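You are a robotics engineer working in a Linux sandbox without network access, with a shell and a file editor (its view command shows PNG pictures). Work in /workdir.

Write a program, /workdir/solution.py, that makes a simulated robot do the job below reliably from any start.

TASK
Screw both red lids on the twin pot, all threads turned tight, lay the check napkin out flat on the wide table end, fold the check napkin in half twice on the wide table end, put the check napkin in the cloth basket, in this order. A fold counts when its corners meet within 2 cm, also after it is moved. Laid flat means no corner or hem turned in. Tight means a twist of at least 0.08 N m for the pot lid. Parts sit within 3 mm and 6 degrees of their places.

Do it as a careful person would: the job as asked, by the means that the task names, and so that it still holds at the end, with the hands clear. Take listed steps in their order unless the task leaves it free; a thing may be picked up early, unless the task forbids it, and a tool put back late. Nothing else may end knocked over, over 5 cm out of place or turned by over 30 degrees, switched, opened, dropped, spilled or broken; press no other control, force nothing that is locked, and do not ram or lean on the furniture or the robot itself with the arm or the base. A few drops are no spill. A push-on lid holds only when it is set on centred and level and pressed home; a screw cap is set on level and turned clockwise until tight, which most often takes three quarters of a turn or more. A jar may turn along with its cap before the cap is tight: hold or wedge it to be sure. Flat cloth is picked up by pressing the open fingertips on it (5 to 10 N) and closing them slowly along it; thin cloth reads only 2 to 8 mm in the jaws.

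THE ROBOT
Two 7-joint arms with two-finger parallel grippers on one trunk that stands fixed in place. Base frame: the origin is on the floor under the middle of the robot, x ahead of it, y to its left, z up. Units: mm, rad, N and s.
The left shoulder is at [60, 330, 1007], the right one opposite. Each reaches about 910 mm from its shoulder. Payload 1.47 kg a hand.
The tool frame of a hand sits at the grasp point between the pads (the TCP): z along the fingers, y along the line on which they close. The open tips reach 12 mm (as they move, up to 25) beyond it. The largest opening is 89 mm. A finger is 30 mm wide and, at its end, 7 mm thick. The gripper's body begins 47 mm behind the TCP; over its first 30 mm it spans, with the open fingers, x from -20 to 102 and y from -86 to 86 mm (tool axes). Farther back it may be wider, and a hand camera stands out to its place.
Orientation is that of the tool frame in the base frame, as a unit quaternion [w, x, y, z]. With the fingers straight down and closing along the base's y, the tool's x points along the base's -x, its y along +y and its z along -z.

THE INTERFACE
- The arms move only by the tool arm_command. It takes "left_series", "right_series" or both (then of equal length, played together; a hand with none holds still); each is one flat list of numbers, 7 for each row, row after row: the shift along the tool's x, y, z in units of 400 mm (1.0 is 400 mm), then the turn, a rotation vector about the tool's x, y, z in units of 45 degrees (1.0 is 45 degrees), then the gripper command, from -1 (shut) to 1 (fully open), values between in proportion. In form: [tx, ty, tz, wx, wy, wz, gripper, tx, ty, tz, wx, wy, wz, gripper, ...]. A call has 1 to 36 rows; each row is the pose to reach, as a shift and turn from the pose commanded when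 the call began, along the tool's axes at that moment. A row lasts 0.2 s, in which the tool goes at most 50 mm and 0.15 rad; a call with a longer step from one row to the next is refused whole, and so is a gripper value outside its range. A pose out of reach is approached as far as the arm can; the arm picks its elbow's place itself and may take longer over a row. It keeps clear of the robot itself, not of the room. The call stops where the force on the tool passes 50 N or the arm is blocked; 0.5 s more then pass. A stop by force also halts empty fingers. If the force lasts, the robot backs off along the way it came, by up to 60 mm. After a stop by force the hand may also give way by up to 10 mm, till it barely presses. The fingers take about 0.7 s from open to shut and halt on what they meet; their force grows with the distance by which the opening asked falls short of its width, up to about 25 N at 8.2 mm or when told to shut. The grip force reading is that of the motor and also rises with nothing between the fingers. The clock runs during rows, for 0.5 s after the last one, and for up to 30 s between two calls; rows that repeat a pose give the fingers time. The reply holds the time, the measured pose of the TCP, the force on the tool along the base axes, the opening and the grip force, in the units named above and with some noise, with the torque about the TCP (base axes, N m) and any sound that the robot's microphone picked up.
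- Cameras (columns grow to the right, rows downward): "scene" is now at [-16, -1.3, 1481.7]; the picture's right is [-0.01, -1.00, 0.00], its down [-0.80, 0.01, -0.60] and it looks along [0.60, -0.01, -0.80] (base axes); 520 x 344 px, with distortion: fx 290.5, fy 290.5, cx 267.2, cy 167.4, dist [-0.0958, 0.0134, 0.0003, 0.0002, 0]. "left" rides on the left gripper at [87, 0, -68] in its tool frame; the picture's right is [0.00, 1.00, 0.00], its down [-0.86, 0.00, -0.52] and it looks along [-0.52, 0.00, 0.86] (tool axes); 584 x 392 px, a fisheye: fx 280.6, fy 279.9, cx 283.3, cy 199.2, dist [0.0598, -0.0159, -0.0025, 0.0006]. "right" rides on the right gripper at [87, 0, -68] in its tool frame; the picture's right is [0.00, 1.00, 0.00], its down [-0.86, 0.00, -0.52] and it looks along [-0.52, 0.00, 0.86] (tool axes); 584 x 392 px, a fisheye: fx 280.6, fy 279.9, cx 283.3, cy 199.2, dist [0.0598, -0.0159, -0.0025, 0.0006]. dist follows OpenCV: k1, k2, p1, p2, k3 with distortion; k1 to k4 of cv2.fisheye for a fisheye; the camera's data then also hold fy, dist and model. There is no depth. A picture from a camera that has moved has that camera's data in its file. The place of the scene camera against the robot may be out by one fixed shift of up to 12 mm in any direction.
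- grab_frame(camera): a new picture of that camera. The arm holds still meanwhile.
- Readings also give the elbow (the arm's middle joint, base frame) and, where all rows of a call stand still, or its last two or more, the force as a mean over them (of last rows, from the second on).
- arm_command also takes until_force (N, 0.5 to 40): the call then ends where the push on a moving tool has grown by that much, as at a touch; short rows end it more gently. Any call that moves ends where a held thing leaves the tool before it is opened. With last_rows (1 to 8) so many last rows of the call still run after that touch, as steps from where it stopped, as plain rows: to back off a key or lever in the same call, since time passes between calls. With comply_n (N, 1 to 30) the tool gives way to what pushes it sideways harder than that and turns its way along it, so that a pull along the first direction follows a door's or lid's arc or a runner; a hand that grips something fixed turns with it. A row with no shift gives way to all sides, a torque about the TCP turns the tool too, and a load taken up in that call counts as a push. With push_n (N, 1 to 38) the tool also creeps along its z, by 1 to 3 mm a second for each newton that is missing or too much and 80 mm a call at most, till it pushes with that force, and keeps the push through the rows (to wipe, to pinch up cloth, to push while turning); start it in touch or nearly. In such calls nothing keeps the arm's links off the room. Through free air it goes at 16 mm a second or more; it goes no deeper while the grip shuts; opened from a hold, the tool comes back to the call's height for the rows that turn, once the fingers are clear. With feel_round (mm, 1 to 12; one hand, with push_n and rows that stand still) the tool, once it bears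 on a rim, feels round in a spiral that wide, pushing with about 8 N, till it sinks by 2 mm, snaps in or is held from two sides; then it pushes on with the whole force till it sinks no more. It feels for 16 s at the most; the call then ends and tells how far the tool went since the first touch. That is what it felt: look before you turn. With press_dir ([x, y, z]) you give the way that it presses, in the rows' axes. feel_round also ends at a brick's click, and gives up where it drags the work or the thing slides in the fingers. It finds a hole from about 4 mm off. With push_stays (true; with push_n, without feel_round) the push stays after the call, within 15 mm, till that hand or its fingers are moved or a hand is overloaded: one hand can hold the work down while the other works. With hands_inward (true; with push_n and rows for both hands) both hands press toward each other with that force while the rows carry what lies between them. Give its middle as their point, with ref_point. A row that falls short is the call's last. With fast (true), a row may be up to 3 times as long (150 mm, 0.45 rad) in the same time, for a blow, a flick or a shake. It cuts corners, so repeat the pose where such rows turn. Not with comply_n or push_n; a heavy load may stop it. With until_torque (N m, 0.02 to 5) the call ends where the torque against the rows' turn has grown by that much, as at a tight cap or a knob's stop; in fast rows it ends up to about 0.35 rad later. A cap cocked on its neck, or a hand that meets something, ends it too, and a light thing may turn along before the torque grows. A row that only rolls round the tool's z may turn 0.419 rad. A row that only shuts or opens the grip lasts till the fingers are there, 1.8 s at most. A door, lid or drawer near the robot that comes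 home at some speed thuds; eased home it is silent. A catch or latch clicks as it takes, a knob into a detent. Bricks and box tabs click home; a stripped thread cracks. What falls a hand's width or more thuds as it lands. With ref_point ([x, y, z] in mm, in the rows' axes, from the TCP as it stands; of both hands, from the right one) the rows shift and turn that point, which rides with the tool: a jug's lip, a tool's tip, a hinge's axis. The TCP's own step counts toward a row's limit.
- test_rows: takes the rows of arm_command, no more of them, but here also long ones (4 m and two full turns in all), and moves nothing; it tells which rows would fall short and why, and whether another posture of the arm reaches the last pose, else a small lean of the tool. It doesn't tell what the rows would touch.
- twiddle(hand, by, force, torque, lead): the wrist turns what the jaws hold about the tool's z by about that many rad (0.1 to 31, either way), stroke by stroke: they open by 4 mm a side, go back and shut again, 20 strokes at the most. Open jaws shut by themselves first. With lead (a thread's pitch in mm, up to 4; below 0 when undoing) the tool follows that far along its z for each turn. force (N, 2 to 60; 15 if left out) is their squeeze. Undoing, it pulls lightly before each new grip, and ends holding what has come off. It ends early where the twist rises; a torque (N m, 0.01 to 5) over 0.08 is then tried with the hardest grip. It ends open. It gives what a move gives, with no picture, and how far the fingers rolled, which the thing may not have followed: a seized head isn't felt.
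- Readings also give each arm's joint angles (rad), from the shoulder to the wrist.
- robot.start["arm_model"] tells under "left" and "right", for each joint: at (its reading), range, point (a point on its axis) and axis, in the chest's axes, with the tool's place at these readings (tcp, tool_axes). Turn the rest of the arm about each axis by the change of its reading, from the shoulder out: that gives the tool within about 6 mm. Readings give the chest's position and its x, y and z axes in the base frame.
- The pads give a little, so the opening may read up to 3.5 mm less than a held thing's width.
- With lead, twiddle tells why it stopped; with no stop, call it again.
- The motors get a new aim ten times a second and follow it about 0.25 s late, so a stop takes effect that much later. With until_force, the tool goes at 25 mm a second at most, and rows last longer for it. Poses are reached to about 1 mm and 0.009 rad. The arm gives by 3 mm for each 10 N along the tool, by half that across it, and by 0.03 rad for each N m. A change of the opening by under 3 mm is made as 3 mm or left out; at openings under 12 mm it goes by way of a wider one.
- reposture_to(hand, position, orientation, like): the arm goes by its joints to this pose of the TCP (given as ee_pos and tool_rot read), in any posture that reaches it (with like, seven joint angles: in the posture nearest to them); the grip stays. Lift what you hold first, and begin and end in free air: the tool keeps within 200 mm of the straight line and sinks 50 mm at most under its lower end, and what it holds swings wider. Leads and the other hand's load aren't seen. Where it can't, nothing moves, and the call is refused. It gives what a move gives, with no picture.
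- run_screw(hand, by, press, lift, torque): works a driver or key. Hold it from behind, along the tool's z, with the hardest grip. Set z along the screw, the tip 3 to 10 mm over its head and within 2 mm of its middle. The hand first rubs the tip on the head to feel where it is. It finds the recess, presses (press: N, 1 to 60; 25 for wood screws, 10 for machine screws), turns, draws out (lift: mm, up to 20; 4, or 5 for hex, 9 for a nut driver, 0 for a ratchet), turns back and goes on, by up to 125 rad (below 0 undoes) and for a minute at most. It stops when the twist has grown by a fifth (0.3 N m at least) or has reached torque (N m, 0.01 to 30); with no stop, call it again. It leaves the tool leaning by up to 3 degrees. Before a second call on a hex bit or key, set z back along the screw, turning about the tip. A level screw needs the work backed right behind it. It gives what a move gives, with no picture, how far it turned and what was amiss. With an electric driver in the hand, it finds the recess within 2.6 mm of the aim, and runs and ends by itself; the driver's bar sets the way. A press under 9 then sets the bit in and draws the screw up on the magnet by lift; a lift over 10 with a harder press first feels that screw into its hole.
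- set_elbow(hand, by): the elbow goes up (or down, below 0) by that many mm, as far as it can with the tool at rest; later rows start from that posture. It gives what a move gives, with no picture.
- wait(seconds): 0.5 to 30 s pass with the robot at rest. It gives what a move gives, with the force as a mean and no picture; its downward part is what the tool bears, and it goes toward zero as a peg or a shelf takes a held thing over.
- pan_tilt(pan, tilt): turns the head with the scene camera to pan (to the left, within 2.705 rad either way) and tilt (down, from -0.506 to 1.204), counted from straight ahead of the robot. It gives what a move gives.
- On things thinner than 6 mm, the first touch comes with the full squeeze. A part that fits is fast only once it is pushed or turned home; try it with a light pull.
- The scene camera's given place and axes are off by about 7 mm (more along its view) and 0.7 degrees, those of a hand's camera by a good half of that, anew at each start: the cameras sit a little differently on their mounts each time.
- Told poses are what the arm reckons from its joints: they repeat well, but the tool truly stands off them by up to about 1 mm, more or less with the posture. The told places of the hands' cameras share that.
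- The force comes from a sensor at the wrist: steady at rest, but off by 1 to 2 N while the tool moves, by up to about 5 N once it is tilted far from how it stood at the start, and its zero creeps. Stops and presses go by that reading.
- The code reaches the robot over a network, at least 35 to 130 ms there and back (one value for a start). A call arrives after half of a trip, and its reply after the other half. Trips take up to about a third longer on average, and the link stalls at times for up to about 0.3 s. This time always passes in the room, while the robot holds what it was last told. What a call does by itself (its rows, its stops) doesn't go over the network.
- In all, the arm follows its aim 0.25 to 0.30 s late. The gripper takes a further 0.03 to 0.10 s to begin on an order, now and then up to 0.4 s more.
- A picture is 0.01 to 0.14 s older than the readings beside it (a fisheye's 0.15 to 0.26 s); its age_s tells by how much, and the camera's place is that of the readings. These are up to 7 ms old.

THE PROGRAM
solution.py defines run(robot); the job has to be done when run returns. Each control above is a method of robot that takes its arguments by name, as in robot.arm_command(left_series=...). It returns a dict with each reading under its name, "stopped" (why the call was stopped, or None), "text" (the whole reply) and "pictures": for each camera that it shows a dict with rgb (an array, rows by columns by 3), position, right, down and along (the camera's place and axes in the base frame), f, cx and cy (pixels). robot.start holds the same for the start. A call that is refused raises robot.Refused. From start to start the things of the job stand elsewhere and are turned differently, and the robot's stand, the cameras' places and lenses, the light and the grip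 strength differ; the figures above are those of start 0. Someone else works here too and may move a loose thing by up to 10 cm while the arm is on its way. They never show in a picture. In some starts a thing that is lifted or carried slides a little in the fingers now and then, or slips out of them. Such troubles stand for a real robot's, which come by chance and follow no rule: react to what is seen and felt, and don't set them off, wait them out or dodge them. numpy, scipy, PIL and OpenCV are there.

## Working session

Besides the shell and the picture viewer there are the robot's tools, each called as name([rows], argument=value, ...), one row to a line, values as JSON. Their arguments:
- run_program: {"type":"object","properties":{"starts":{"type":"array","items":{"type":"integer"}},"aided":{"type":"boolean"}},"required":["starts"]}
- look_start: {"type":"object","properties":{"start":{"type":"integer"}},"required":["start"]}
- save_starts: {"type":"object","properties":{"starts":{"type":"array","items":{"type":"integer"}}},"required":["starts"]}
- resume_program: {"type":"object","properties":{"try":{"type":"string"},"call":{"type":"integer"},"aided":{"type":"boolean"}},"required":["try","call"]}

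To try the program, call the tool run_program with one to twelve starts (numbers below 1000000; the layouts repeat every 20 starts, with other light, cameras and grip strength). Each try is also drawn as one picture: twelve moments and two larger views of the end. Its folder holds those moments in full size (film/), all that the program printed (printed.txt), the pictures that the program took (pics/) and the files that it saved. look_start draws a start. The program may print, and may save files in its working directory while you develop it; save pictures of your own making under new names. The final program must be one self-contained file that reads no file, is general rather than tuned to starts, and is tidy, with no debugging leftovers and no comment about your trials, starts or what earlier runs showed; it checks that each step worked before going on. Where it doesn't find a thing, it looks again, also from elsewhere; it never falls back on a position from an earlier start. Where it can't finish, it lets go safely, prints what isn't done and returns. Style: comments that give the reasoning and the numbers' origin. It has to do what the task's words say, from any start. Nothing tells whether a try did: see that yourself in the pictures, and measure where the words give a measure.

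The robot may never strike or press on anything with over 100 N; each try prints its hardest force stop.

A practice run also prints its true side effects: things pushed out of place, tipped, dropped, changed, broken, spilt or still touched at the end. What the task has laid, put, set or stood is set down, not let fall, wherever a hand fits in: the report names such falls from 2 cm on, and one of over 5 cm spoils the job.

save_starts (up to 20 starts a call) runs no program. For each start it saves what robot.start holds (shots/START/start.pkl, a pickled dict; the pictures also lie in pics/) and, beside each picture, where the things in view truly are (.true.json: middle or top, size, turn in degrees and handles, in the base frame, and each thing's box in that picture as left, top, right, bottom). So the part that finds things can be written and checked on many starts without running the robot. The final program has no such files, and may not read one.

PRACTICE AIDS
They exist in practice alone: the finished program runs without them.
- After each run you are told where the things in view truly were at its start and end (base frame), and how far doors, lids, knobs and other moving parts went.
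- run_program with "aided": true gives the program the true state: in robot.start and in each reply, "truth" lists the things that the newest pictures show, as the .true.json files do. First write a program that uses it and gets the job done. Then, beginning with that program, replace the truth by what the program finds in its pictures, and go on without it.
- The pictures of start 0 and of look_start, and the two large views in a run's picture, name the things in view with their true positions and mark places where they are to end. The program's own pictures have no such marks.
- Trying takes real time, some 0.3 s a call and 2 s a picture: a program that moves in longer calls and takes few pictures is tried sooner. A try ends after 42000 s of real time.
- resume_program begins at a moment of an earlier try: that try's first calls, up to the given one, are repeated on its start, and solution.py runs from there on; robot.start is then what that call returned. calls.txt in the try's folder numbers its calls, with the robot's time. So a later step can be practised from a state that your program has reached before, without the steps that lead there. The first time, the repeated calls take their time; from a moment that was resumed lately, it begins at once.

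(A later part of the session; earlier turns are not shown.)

View /tmp/m.png

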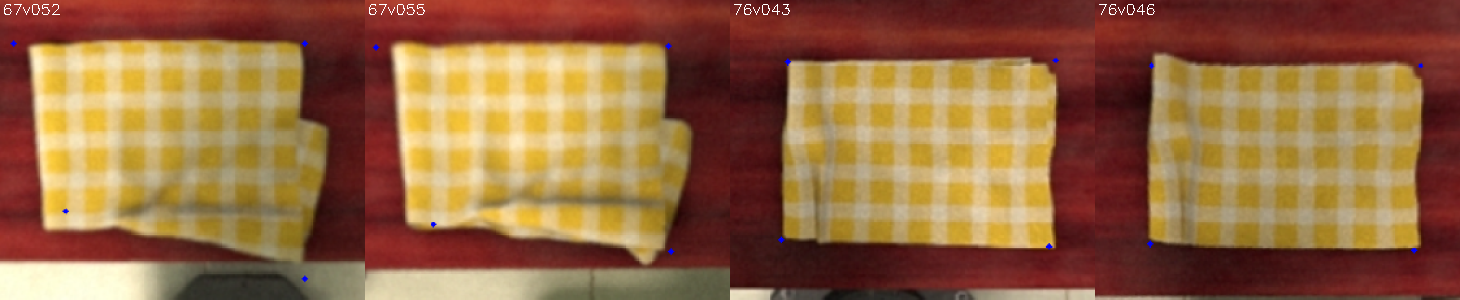

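```bash
cd /workdir; ls; ls src dev; wc -l src/*
```

```text
dev
pics
runs
shots
solution.py
src
start0
dev:
after.py
arm.py
base.py
blunt.py
both.sh
build.sh
c1.py
c2.py
cal.py
cal2.py
col.py
corn.py
corn2.py
curl.py
e1.py
e10.py
e2.py
e3.py
e4.py
e5.py
e6.py
e7.py
e8.py
e9.py
ed.py
elbow.py
fan.py
fl.py
full.py
hook.py
i1.py
k1.py
k2.py
k3.py
k4.py
k5.py
k6.py
l1.py
lg.sh
lg2.sh
mk.sh
mont.py
n1.py
n2.py
n3.py
n4.py
n5.py
p1.py
p2.py
pv.py
raw.py
rb.sh
s1.py
sc.py
snap.py
src_056
step.sh
sv.py
sv2.py
t.py
top.sh
tr1.py
v.py

src:
10_head.py
20_camera.py
30_body.py
35_survey.py
40_lidvision.py
45_lids.py
50_napvision.py
60_spread.py
70_fold.py
80_basket.py
90_main.py
   68 src/10_head.py
  188 src/20_camera.py
  255 src/30_body.py
   96 src/35_survey.py
  137 src/40_lidvision.py
  162 src/45_lids.py
  128 src/50_napvision.py
  380 src/60_spread.py
  134 src/70_fold.py
   78 src/80_basket.py
   66 src/90_main.py
 1692 total
```

```bash
cd /workdir; cat src/70_fold.py
```

```text
# ---------------------------------------------------------------- folding

# A pinch raises a crest. Pinched at both ends of its middle line and lifted, the napkin hangs
# doubled with its corners level, and drawn out along the table it lies folded.

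DRAG = 60.0          # a lay is this much longer than what hangs


def measure(body, near, floor=0.0):
    """The corners of the folded napkin near that place, seen from as nearly overhead as can be."""
    return mean_corners(two_views(body, near, 380, 16, floor))


def lean_needed(*poses):
    """How far ahead hands must lean to reach all of these poses, each a dict by hand."""
    for extra in range(0, 60, 2):
        if all(within_reach(hand, leant(pose, extra)) for pair in poses for hand, pose in pair.items()):
            return extra
    return np.inf


def leant(pose, extra):
    return replace(pose, lean=np.add(pose.lean, extra * AHEAD))


def in_step(poses):
    """The poses, all leant ahead as far as the farthest needs, so that the hands keep their distance."""
    extra = lean_needed(poses)
    if extra == np.inf:
        raise Setback("out of the arms' reach")
    return {hand: leant(pose, extra) for hand, pose in poses.items()}


def follow(body, legs, **how):
    legs = [in_step(leg) for leg in legs]
    body.move({hand: [leg[hand] for leg in legs] for hand in legs[0]}, **how)


def carry(body, grips, stations, **how):
    """Take the hands from their grips through stations of (level shift, height, further lean)."""
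    follow(body, [{hand: Pose(above(pose.tip[:2] + shift, height), pose.yaw, np.add(pose.lean, lean))
                   for hand, pose in grips.items()} for shift, height, lean in stations], **how)
    check_held(body, *grips)


def leave_crest(body, hands, crest, onward):
    """Let go of a crest that high, and tip it over onward with the hind finger on the way up."""
    body.grip(hands, 0.75 * crest + 3)
    follow(body, [{hand: body.pose(hand).shifted([*ahead * onward, rise]) for hand in hands}
                  for ahead, rise in ((0, 0.6 * crest), (crest, 0.7 * crest), (crest, 70))], step=15)


def lay_doubled(body, grips, length, start, direction, lean):
    """Lift the crest till the halves of that length of cloth hang, shift it by start and lay it out that way."""
    crest = grips["left"].opening / 2
    depth = length / 2 - crest
    carry(body, grips, [(0, depth + 28, 0), (start, depth + 24, 0)], step=25, rest=2)
    # Hems that land steeply buckle and tuck under, so they graze the table at 1 in 2 and bend back.
    # In the end they slide, which draws all layers taut.
    carry(body, grips, [(start + share * (depth + DRAG) * direction, height, -share ** 2 * lean * direction)
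                        for share, height in ((0.22, depth - 10), (0.43, depth - 42), (0.85, depth / 5), (1, 6 + lean / 5))],
          step=16)
    leave_crest(body, grips, crest, direction)


def fold_lengthwise(body, layout, corners):
    """Fold the flat napkin into a strip that lies along the table's front edge."""
    near_left, near_right, far_right, far_left = corners
    ends = {"left": (near_left + far_left) / 2, "right": (near_right + far_right) / 2}
    along = unit(ends["left"] - ends["right"])
    grips = {hand: pinch_pose(layout, hand, end - 22 * SIDE[hand] * along, across(along))
             for hand, end in ends.items()}
    pinch(body, grips)
    start = (layout.front + NEAR_HEM + SHORT / 2 + DRAG - corners[:, 0].mean()) * AHEAD
    lay_doubled(body, grips, SHORT, start, across(along), 15)


def plan_crosswise(layout, hems, along):
    """The grips for the second fold and the y at which its lay starts, with the least lean that reaches.

    The hands stand one behind the other, their cameras turned outward. The near one leans out of
    the far one's way; the arms aren't mirror images, so the left one has to lean more."""
    def grips(far, extra, shift=0.0, height=0.0):
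        rows = ((far, 17, 0, extra), (OTHER[far], SHORT / 2 - 20, 180 * SIDE[far], extra + (10 if far == "left" else 17)))
        # A leaning finger touches with its near corner.
        return {hand: Pose(above(hems + inward * across(along) + shift * LEFTWARD,
                                 height + FINGER_WIDTH / 2 * np.sin(np.radians(lean))),
                           jaw_yaw(along, 180) + turn, -lean * across(along), OPEN) for hand, inward, turn, lean in rows}

    # The lay is 220 long, and the open fingers go on for 85 before they are higher than the basket.
    middle, options = layout.spot(0)[1], []
    for far in SIDE:
        for start in np.arange(middle + layout.gap / 2 - 305, middle - layout.gap / 2 + 15, -10):
            extra = lean_needed(*(grips(far, 0, y - hems[1], height)
                                  for y, height in ((hems[1], 190), (start, 190), (start + 220, 5))))
            # Among equals, the arms stay farthest apart where the lay is centred a little to the far hand's side.
            options.append((extra + 10 * (far == "right") + abs(start + 110 - 60 * SIDE[far]) / 100, far, extra, start))
    _, far, extra, start = min(options, default=(0, "", np.inf, 0))
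    if extra > 30:
        raise Setback("no room or reach for the second fold")
    return grips(far, extra), start


def fold_crosswise(body, layout, corners):
    """Fold the strip in half. Each degree by which the grips' line is askew parts the corners by 6 mm.

    The lower layer lags some 8 mm behind the upper one, so only wide open fingers gather both."""
    near_left, near_right, far_right, far_left = corners
    along = unit(near_left + far_left - near_right - far_right)
    hems = (far_left + far_right) / 2 - along    # the half underneath goes the longer way round the crest
    grips, start = plan_crosswise(layout, hems, along)
    body.move({hand: [leaning(hand, pose.shifted([0, 150 * SIDE[hand], 130]))] for hand, pose in grips.items()})
    pinch(body, grips, force=5)
    lay_doubled(body, grips, LONG, (start - hems[1]) * LEFTWARD, along, 0)
    part_hands(body, *SIDE)


# A fold's outline is as much too large as its layers lie askew. With the corners met, the round
# crests make it this large:
STRIP_WIDTH, PACKET_LENGTH = SHORT / 2 + 2, LONG / 2 + 6


def strip_error(corners):
    """How far apart the corners lie after the first fold, whose crest is the near side."""
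    near, right, far, left = side_lengths(corners)
    return float(np.hypot(2 * (max(left, right) - STRIP_WIDTH), far - near - 6))


def packet_error(corners):
    """How far apart the corners lie after the second fold, whose crest is the left side."""
    near, right, far, left = side_lengths(corners)
    return float(np.hypot(2 * (far - PACKET_LENGTH), 1.4 * (right - STRIP_WIDTH)))
```

```bash
cd /workdir; cat src/10_head.py src/20_camera.py src/30_body.py
```

```text
"""Screw the lids on the twin pot, then spread, fold and put away the check napkin.

Lengths are mm, angles degrees unless named otherwise; places are in the base frame.
"""
from contextlib import suppress
from copy import copy
from dataclasses import dataclass, replace
from itertools import combinations, permutations, product

import cv2
import numpy as np
from scipy import ndimage
from scipy.optimize import least_squares
from scipy.spatial.transform import Rotation

# Sizes of the furniture and the things, as measured. Their places are always looked for.
TABLE_Z = 720.0                    # height of the table top
TABLE_DEPTH = 360.0                # of the wide table end, front to back
TRAY_FLOOR, TRAY_HEIGHT = 4.0, 12.0
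LID_RADIUS, LID_HEIGHT = 29.0, 14.0
RIM_RADIUS = 24.4                  # middle of the thin rim of a pot's neck
RIM_Z = TABLE_Z + TRAY_FLOOR + 70.0
NECK_SPACING = 82.0
BASKET_SIZE, BASKET_HEIGHT, BASKET_FLOOR = np.array([260.0, 200.0]), 35.0, 4.0
LONG, SHORT = 410.0, 273.0         # the napkin's hems
CHECK = 30.3                       # its pattern's period
DIAGONAL = float(np.hypot(LONG, SHORT))

# The robot.
SIDE = {"left": 1, "right": -1}    # sign of y on that hand's side
OTHER = {"left": "right", "right": "left"}
OPEN = 89.0
TIP = 25.0                         # shut fingertips lie this far past the TCP
FINGER_WIDTH, FINGER_THICKNESS = 30.0, 7.0


class Setback(Exception):
    """A step did not work; the caller looks again and retries."""


def unit(vector):
    vector = np.asarray(vector, float)
    return vector / np.linalg.norm(vector)


def heading(angle):
    """Level unit vector(s) at that angle from the base's x."""
    angle = np.radians(angle)
    return np.stack([np.cos(angle), np.sin(angle)], -1)


def bearing(vector):
    return float(np.degrees(np.arctan2(vector[1], vector[0])))


def across(vector):
    """The level vector a quarter turn to the left."""
    return np.array([-vector[1], vector[0]])


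def distance(a, b):
    return float(np.linalg.norm(np.subtract(a, b)))


def above(place, height):
    """The point that high over the table top."""
    return np.array([place[0], place[1], TABLE_Z + height])


# ---------------------------------------------------------------- cameras

# A hand camera's nominal mount in the tool frame: its place, and its right, down and along.
MOUNT_PLACE = np.array([87.0, 0.0, -68.0])
MOUNT_PITCH = 31.2
MOUNT_AXES = Rotation.from_euler("y", -MOUNT_PITCH, degrees=True).apply([[0, 1, 0], [-1, 0, 0], [0, 0, 1]])


class View:
    """A picture with its lens and the camera's place."""

    def __init__(self, picture, place=None, axes=None):
        self.rgb = picture["rgb"]
        self.place = np.array(picture["position"] if place is None else place, float)
        self.axes = np.array([picture[k] for k in ("right", "down", "along")] if axes is None else axes, float)
        self.focal = np.array([picture["f"], picture.get("fy", picture["f"])])
        self.centre = np.array([picture["cx"], picture["cy"]])
        self.dist = np.array(picture["dist"], float)
        self.fisheye = picture["model"] == "fisheye"
        # Pixels that show the room. The fisheye goes dark 310 px from its centre.
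        rows, columns = np.indices(self.rgb.shape[:2])
        self.clear = (np.hypot(columns - self.centre[0], rows - self.centre[1]) < 310).astype(np.uint8)

    def project(self, points):
        x, y, z = np.moveaxis((np.asarray(points, float) - self.place) @ self.axes.T, -1, 0)
        k = self.dist
        if self.fisheye:
            radius = np.hypot(x, y) + 1e-9
            angle = np.arctan2(radius, z)
            scale = angle * np.polyval([k[3], k[2], k[1], k[0], 1], angle ** 2) / radius
            u, v = x * scale, y * scale
        else:
            x, y = x / np.maximum(z, 1e-3), y / np.maximum(z, 1e-3)
            r2 = x * x + y * y
            scale = np.polyval([k[4], k[1], k[0], 1], r2)
            u = x * scale + 2 * k[2] * x * y + k[3] * (r2 + 2 * x * x)
            v = y * scale + 2 * k[3] * x * y + k[2] * (r2 + 2 * y * y)
        return np.stack([u, v], -1) * self.focal + self.centre

    def sample(self, points):
        """Colours at a 2-D array of points, and whether each of them is in sight."""
        pixels = np.clip(self.project(points), -1e4, 1e4).astype(np.float32)
        rgb = cv2.remap(self.rgb.astype(np.float32), pixels, None, cv2.INTER_LINEAR)
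        return rgb, cv2.remap(self.clear, pixels, None, cv2.INTER_NEAREST) > 0

    def onto(self, points, z):
        """Where the sight lines through these points meet the level z."""
        rays = np.asarray(points, float) - self.place
        return (self.place + rays * (z - self.place[2]) / rays[..., 2:])[..., :2]

    def turned(self, axes):
        """The same view in other axes, given as rows."""
        view = copy(self)
        view.place, view.axes = axes @ self.place, self.axes @ axes.T
        return view


def wall_axes(toward):
    """Up, left and back: in these axes a sheet that hangs across that direction lies level."""
    return np.array([[0, 0, 1], [*across(toward), 0], [*-toward, 0]])


class Plan:
    """A view redrawn from straight above, true to scale for things on the level z."""

    def __init__(self, view, centre, half, z, cell=1.0):
        self.view, self.z, self.cell = view, z, cell
        half = np.broadcast_to(half, 2)
        self.origin = np.asarray(centre[:2], float) - half
        self.xy = self.origin + cell * np.moveaxis(np.indices((2 * half / cell).astype(int) + 1), 0, -1)
        self.rgb, self.seen = view.sample(np.dstack([self.xy, np.full(self.xy.shape[:2], z)]))
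        # Log ratios to green depend little on light and shade, and a camera's cast shifts them
        # by under 0.08. (redness, blueness): table (1.0, 0.1), tray (-0.7, -0.4), basket
        # (0.2, -0.4), napkin from white (0, -0.1) to yellow (0.15, -0.9). The 4 tames dark noise.
        logs = np.log(cv2.GaussianBlur(self.rgb, (0, 0), 0.8) + 4)
        self.redness, self.blueness = logs[..., 0] - logs[..., 1], logs[..., 2] - logs[..., 1]

    def index(self, places):
        return (np.asarray(places, float) - self.origin) / self.cell

    def at(self, layer, places):
        """A layer's values at these places; zero off the plan."""
        return ndimage.map_coordinates(layer.astype(np.float32), np.moveaxis(self.index(places), -1, 0), order=1)

    def inside(self, polygon):
        """Mask of the convex hull of these places."""
        mask = np.zeros(self.seen.shape, np.uint8)
        hull = cv2.convexHull(np.round(self.index(polygon)[:, ::-1]).astype(np.int32))
        return cv2.fillConvexPoly(mask, hull, 1) > 0

    def disc(self, diameter):
        size = 2 * int(diameter / self.cell / 2) + 1
        return cv2.getStructuringElement(cv2.MORPH_ELLIPSE, (size, size))

    def opened(self, mask, diameter):
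        return cv2.morphologyEx(mask.astype(np.uint8), cv2.MORPH_OPEN, self.disc(diameter)) > 0

    def closed(self, mask, diameter):
        return cv2.morphologyEx(mask.astype(np.uint8), cv2.MORPH_CLOSE, self.disc(diameter)) > 0

    def grown(self, mask, by):
        return cv2.dilate(mask.astype(np.uint8), self.disc(2 * by)) > 0

    def shrunk(self, mask, by):
        return ~self.grown(~mask, by)

    def mean(self, layer, weight, sigma):
        """A layer's local mean over the masked or weighted cells."""
        total, count = (cv2.GaussianBlur((weight * part).astype(np.float32), (0, 0), sigma / self.cell)
                        for part in (layer, 1))
        return total / (count + 1e-9)

    def area(self, mask):
        return float(mask.sum()) * self.cell ** 2


def best_patch(mask, weight=None):
    """The connected part of a mask that holds the most weight (or area)."""
    labels, count = ndimage.label(mask)
    if not count:
        return mask
    return labels == 1 + np.argmax(ndimage.sum(mask if weight is None else weight, labels, range(1, count + 1)))


def mounted_view(picture, error):
    """A hand camera's view in the tool frame; error is its mount's shift (mm) and turn (rad)."""
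    return View(picture, MOUNT_PLACE + error[:3], Rotation.from_rotvec(error[3:]).apply(MOUNT_AXES))


def finger_outline(opening):
    """Points on the open fingers' silhouette, the edges' directions and a point inside (tool frame).

    The four edges of a finger: its end, the end and the rear side of its pad, and its back."""
    face = opening / 2 + 1.3       # the pad's rounded border lies this far behind its face
    edges = [((15, face + 2, 11), (15, face + 5, 11), 4),
             ((12, face + 0.25, 12), (-10, face + 0.25, 12), 10),
             ((-15, face - 0.15, 8), (-15, face - 0.15, -14), 10),
             ((15, face + 7.5, 10), (15, face + 7.5, -1), 7)]
    rows = [np.array([point, unit(np.subtract(end, start)), (0, face + 2, 0)]) * [1, side, 1]
            for side in (1, -1) for start, end, count in edges for point in np.linspace(start, end, count)]
    return np.moveaxis(np.array(rows), 1, 0)


def find_finger_edges(picture, opening, error, search):
    """Where the fingers' outline shows in a picture: pixels, outward normals and which are good."""
    view = mounted_view(picture, error)
    points, directions, inner = finger_outline(opening)
    pixels = view.project(points)
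    normals = (view.project(points + directions) - pixels)[:, ::-1] * [1, -1]
    normals /= np.linalg.norm(normals, axis=1, keepdims=True)
    normals *= np.sign(((pixels - view.project(inner)) * normals).sum(1))[:, None]
    # The fingers are dark and grey; everything behind them is brighter or more colourful.
    rgb = view.rgb.astype(np.float32)
    vivid = ndimage.gaussian_filter(np.sqrt(2 * rgb.max(2) - rgb.min(2)), 0.7)

    def read(where):
        return ndimage.map_coordinates(vivid, [where[..., 1], where[..., 0]], order=1, mode="nearest")

    shifts = np.moveaxis(np.indices((2 * search + 1,) * 2) - search, 0, -1).reshape(-1, 1, 2)
    for finger in (points[:, 1] > 0, points[:, 1] < 0):
        tried, out = pixels[finger] + shifts, normals[finger]
        score = np.clip(read(tried + 1.5 * out) - read(tried - 1.5 * out), -1, 2)
        score -= 0.15 * np.clip(read(tried - 3 * out) - 8, 0, 9)
        pixels[finger] = tried[score.sum(1).argmax()]
    offsets = np.arange(-3, 3.01, 0.1)
    lines = pixels[:, None] + offsets[:, None] * normals[:, None]
    rise = read(lines + 0.8 * normals[:, None]) ** 2 - read(lines - 0.8 * normals[:, None]) ** 2
    best = rise.argmax(1)
    good = (rise.max(1) > 12) & (best > 0) & (best < len(offsets) - 1)
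    return lines[np.arange(len(best)), best], normals, good


def mount_error(picture, opening):
    """How a hand camera really sits, from its own open fingers, and what share of their outline fits.

    Mounts are off by some 4 mm and 0.4 degrees (the weak priors), too much for a lid on its neck."""
    error, points = np.zeros(6), finger_outline(opening)[0]
    for search in (24, 0):
        pixels, normals, good = find_finger_edges(picture, opening, error, search)

        def misfit(guess):
            gaps = ((mounted_view(picture, guess).project(points) - pixels) * normals).sum(1)
            return np.concatenate([good * gaps, guess[:3] / 4, guess[3:] / 0.005])

        error = least_squares(misfit, error, loss="cauchy", f_scale=0.5 + search / 8,
                              x_scale=[1, 1, 1, 0.005, 0.005, 0.005]).x
    return error, np.mean(good & (np.abs(misfit(error)[:len(good)]) < 0.7))

# ---------------------------------------------------------------- the arms

FINGERS_DOWN = Rotation.from_euler("y", 180, degrees=True)
ROW_SHIFT, ROW_TURN, ROW_ROLL, CALL_ROWS = 45.0, 7.8, 22.0, 36    # a little under the interface's limits
WRIST_BEHIND, WRIST_ASIDE = 247.0, 76.0    # the wrist's centre from the TCP, by the arm model
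WRIST_REACH = 625.0                        # the straight arm has 649; the rest keeps the elbow bent


@dataclass(frozen=True)
class Pose:
    """Where a hand's fingertips are, and how it is turned and opened.

    At yaw 180 the jaws close along y and the camera is on the far side; the last joint allows
    about 175 degrees either way of the arm's bearing plus 180, so yaw isn't wrapped. lean is a
    level vector: how many degrees the fingers point that way off straight down."""
    tip: np.ndarray
    yaw: float = 180.0
    lean: tuple = (0.0, 0.0)
    opening: float = 0.0

    @property
    def rotation(self):
        swing = Rotation.from_rotvec([self.lean[1], -self.lean[0], 0], degrees=True)
        return swing * Rotation.from_euler("z", self.yaw, degrees=True) * FINGERS_DOWN

    @property
    def tcp(self):
        return self.tip - self.rotation.apply([0, 0, TIP])

    def shifted(self, by):
        return replace(self, tip=self.tip + by)

    def toward(self, goal, share):
        def mix(a, b):
            return np.add(a, share * np.subtract(b, a))
        return Pose(mix(self.tip, goal.tip), float(mix(self.yaw, goal.yaw)), mix(self.lean, goal.lean),
                    float(mix(self.opening, goal.opening)))


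def drawn_back(opening):
    """By how much open fingertips fall short of TIP: they swing on links of 55 mm."""
    return 55 - np.sqrt(55 ** 2 - (opening / 2 - 9) ** 2)


def shoulder(hand):
    return np.array([60.0, 330.0 * SIDE[hand], 1007.0])


def parked(hand):
    """To the side, out of the other hand's and the head's way."""
    return Pose(above((350, 440 * SIDE[hand]), 240), opening=OPEN)


def arm_bearing(hand, place):
    return bearing(np.subtract(place[:2], shoulder(hand)[:2]))


def within_reach(hand, pose):
    along = pose.rotation.apply([0, 0, 1])
    offset = pose.tcp - WRIST_BEHIND * along - shoulder(hand)
    aside = np.linalg.norm(np.cross(offset, along)) - WRIST_ASIDE
    return np.hypot(offset @ along, aside) <= WRIST_REACH


def leaning(hand, pose, direction=None):
    """The pose, leant along direction (else away from the shoulder) just enough to be reached."""
    direction = heading(arm_bearing(hand, pose.tip)) if direction is None else np.asarray(direction)
    for extra in range(0, 66, 2):
        leant = replace(pose, lean=np.add(pose.lean, extra * direction))
        if within_reach(hand, leant):
            return leant
    raise Setback("out of the arm's reach")


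def jaw_yaw(closing, near):
    """Of the yaws at which the jaws close along that level vector, the one next to near."""
    yaw = bearing(closing) - 90
    return yaw + 180 * round((near - yaw) / 180)


class Body:
    """The robot in terms of fingertip poses, with its latest readings."""

    def __init__(self, robot):
        self.robot = robot
        self.readings = dict(robot.start)
        self.asked = {hand: min(self.opening(hand), OPEN) for hand in SIDE}
        self.mount = {hand: np.zeros(6) for hand in SIDE}
        self.mount_fit = {hand: 0.0 for hand in SIDE}
        for hand in SIDE:
            if hand in robot.start["pictures"]:
                self.calibrate(hand, robot.start["pictures"][hand])

    def opening(self, hand):
        return self.readings[hand + "_opening"]

    def force(self, hand):
        return np.array(self.readings[hand + "_ft_force"])

    def twist(self, hand):
        """Torque that resists a clockwise turn about the vertical, N m."""
        return self.readings[hand + "_ft_torque"][2]

    def pose(self, hand):
        w, *xyz = self.readings[hand + "_tool_rot"]
        rotation = Rotation.from_quat([*xyz, w])
        along = rotation.apply([0, 0, 1])
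        level = max(np.hypot(*along[:2]), 1e-9)
        lean = along[:2] / level * np.degrees(np.arctan2(level, -along[2]))
        tip = np.array(self.readings[hand + "_ee_pos"]) + TIP * along
        yaw = np.degrees((Pose(tip, 0.0, lean).rotation.inv() * rotation).as_rotvec() @ [0, 0, -1])
        # The last joint tells which full turn the yaw is in.
        rough = arm_bearing(hand, tip) + 180 + SIDE[hand] * np.degrees(self.readings[hand + "_joint angles"][6])
        return Pose(tip, yaw + 360 * round((rough - yaw) / 360), lean, self.asked[hand])

    def move(self, paths, step=ROW_SHIFT, rows=1, rest=0, **options):
        """Take each hand through its list of poses, in step with the other.

        A leg has at least rows rows of at most step mm; rest rows then stand still. Returns whether
        a stop asked for in options came; any other stop is a Setback."""
        last = {hand: self.pose(hand) for hand in paths}
        series = {hand: [] for hand in paths}
        for leg in zip(*paths.values()):
            goals = dict(zip(paths, leg))
            count = max(rows, *(self.rows_needed(last[hand], goals[hand], step) for hand in paths))
            for hand in paths:
                series[hand] += [last[hand].toward(goals[hand], (i + 1) / count) for i in range(count)]
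            last = goals
        for hand in paths:
            series[hand] += [last[hand]] * rest
        for first in range(0, len(next(iter(series.values()))), CALL_ROWS):
            parts = {hand: poses[first:first + CALL_ROWS] for hand, poses in series.items()}
            stopped = self.send(parts, options)
            if stopped and "asked" in stopped:
                return True
            if stopped:
                raise Setback(stopped)
        return False

    @staticmethod
    def rows_needed(start, goal, step):
        shift, tilt = distance(start.tip, goal.tip), distance(start.lean, goal.lean)
        only_rolls = shift == 0 and tilt == 0
        turn = (abs(goal.yaw - start.yaw) + tilt) / (ROW_ROLL if only_rolls else ROW_TURN)
        return int(np.ceil(max(shift / step, turn)))

    def send(self, series, options):
        """One call of arm_command, its rows counted from where the tools stand."""
        arguments = {}
        for hand, poses in series.items():
            start = self.pose(hand)
            back = start.rotation.inv()
            rows = [[*back.apply(pose.tcp - start.tcp) / 400, *(back * pose.rotation).as_rotvec() / (np.pi / 4),
                     np.clip(2 * pose.opening / OPEN - 1, -1, 1)] for pose in poses]
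            arguments[hand + "_series"] = np.round(rows, 6).ravel().tolist()
        try:
            reply = self.robot.arm_command(**arguments, **options)
        except self.robot.Refused as refusal:
            raise Setback(str(refusal)) from refusal
        self.readings.update(reply)
        self.asked.update({hand: poses[-1].opening for hand, poses in series.items()})
        if "out of reach" in reply["text"] and not reply["stopped"] and any(
                distance(self.pose(hand).tip, poses[-1].tip) > 12 for hand, poses in series.items()):
            for hand in series:
                self.straighten(hand)
            return "the arm fell short"
        return reply["stopped"]

    def go(self, hand, *poses, **how):
        return self.move({hand: poses}, **how)

    def grip(self, hands, opening, **how):
        """Change the opening where the hands stand."""
        self.move({hand: [replace(self.pose(hand), opening=opening)] for hand in hands}, **how)

    def way_to(self, hand, goal):
        """Straight up from the table first, then on to the goal."""
        pose = self.pose(hand)
        return [leaning(hand, replace(pose, tip=above(pose.tip, max(pose.tip[2] - TABLE_Z, 110)))), goal]

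    def park(self, *hands):
        paths = {hand: self.way_to(hand, parked(hand)) for hand in hands
                 if distance(self.pose(hand).tip, parked(hand).tip) > 20 or self.opening(hand) < OPEN - 2}
        if paths:
            self.move(paths)
        for hand in hands:
            self.straighten(hand)

    def reposture(self, hand, pose, like):
        """Go to a pose in free air by the joints, in the posture nearest to like; if refused, stay."""
        with suppress(self.robot.Refused):
            self.readings.update(self.robot.reposture_to(
                hand=hand, position=pose.tcp.tolist(), orientation=np.roll(pose.rotation.as_quat(), 1).tolist(),
                like=[float(angle) for angle in like]))

    def straighten(self, hand):
        """Bring the elbow back over the line from shoulder to hand.

        Row by row the elbow wanders sideways, till the first joint would meet its end."""
        joints, pose = self.readings[hand + "_joint angles"], self.pose(hand)
        if abs(joints[2]) > 0.7:
            turn = arm_bearing(hand, pose.tip)
            first, last = SIDE[hand] * np.radians([-turn, pose.yaw - turn - 180])
            self.reposture(hand, pose, [first, 0.2, 0.0, joints[3], 0.0, 1.2, last])

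    def picture(self, camera):
        return self.robot.grab_frame(camera=camera)["pictures"][camera]

    def calibrate(self, hand, picture):
        """Keep the best fit of the camera's mount; a finger before a dark ground fits badly."""
        if self.mount_fit[hand] < 0.9 and self.opening(hand) > OPEN - 2:
            error, fit = mount_error(picture, self.opening(hand))
            if fit > max(self.mount_fit[hand], 0.5):
                self.mount[hand], self.mount_fit[hand] = error, fit

    def look(self, hand):
        """The hand camera's view, placed by the calibrated mount, with the fingers masked out."""
        picture = self.picture(hand)
        self.calibrate(hand, picture)
        local = mounted_view(picture, self.mount[hand])
        tool = View(picture).axes.T @ MOUNT_AXES
        view = View(picture, self.readings[hand + "_ee_pos"] + tool @ local.place, local.axes @ tool.T)
        half = self.opening(hand) / 2
        end = TIP + 1 - drawn_back(2 * half)
        for side in (1, -1):
            corners = [(x, side * (half + y), z) for x in (-18, 18)
                       for y, z in ((-1, end), (11, end), (17, end - 16), (-1, -45), (50, -45))]
            cv2.fillConvexPoly(view.clear, cv2.convexHull(local.project(corners).astype(np.int32)), 0)
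        return view

    def viewpoint(self, hand, target, height, yaw=180.0, lean=0.0):
        """A pose whose camera is that high over the target and has it in the picture's clear part.

        The fingers hide what lies over 11 degrees below the optical axis, so the target goes 12 above."""
        for extra in range(0, 60, 4):
            pose = Pose(np.zeros(3), yaw, lean * -heading(yaw) + extra * heading(arm_bearing(hand, target)), OPEN)
            sight = pose.rotation.apply(Rotation.from_euler("y", 12 - MOUNT_PITCH, degrees=True).apply([0, 0, 1]))
            camera = target + sight * height / sight[2]
            pose = pose.shifted(camera - pose.tcp - pose.rotation.apply(MOUNT_PLACE))
            if within_reach(hand, pose):
                return pose
        raise Setback("no viewpoint within reach")

    def look_at(self, hand, target, height, yaw=180.0, lean=0.0, alone=False):
        """A view of the target from a viewpoint; if alone, the other hand parks meanwhile."""
        paths = {hand: self.way_to(hand, self.viewpoint(hand, target, height, yaw, lean))}
        if alone:
            paths[OTHER[hand]] = self.way_to(OTHER[hand], parked(OTHER[hand]))
        # Two rows of rest: the arm lags 0.3 s and the picture another 0.25 s.
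        self.move(paths, rest=2)
        view = self.look(hand)
        for moved in paths:
            self.straighten(moved)
        return view
```

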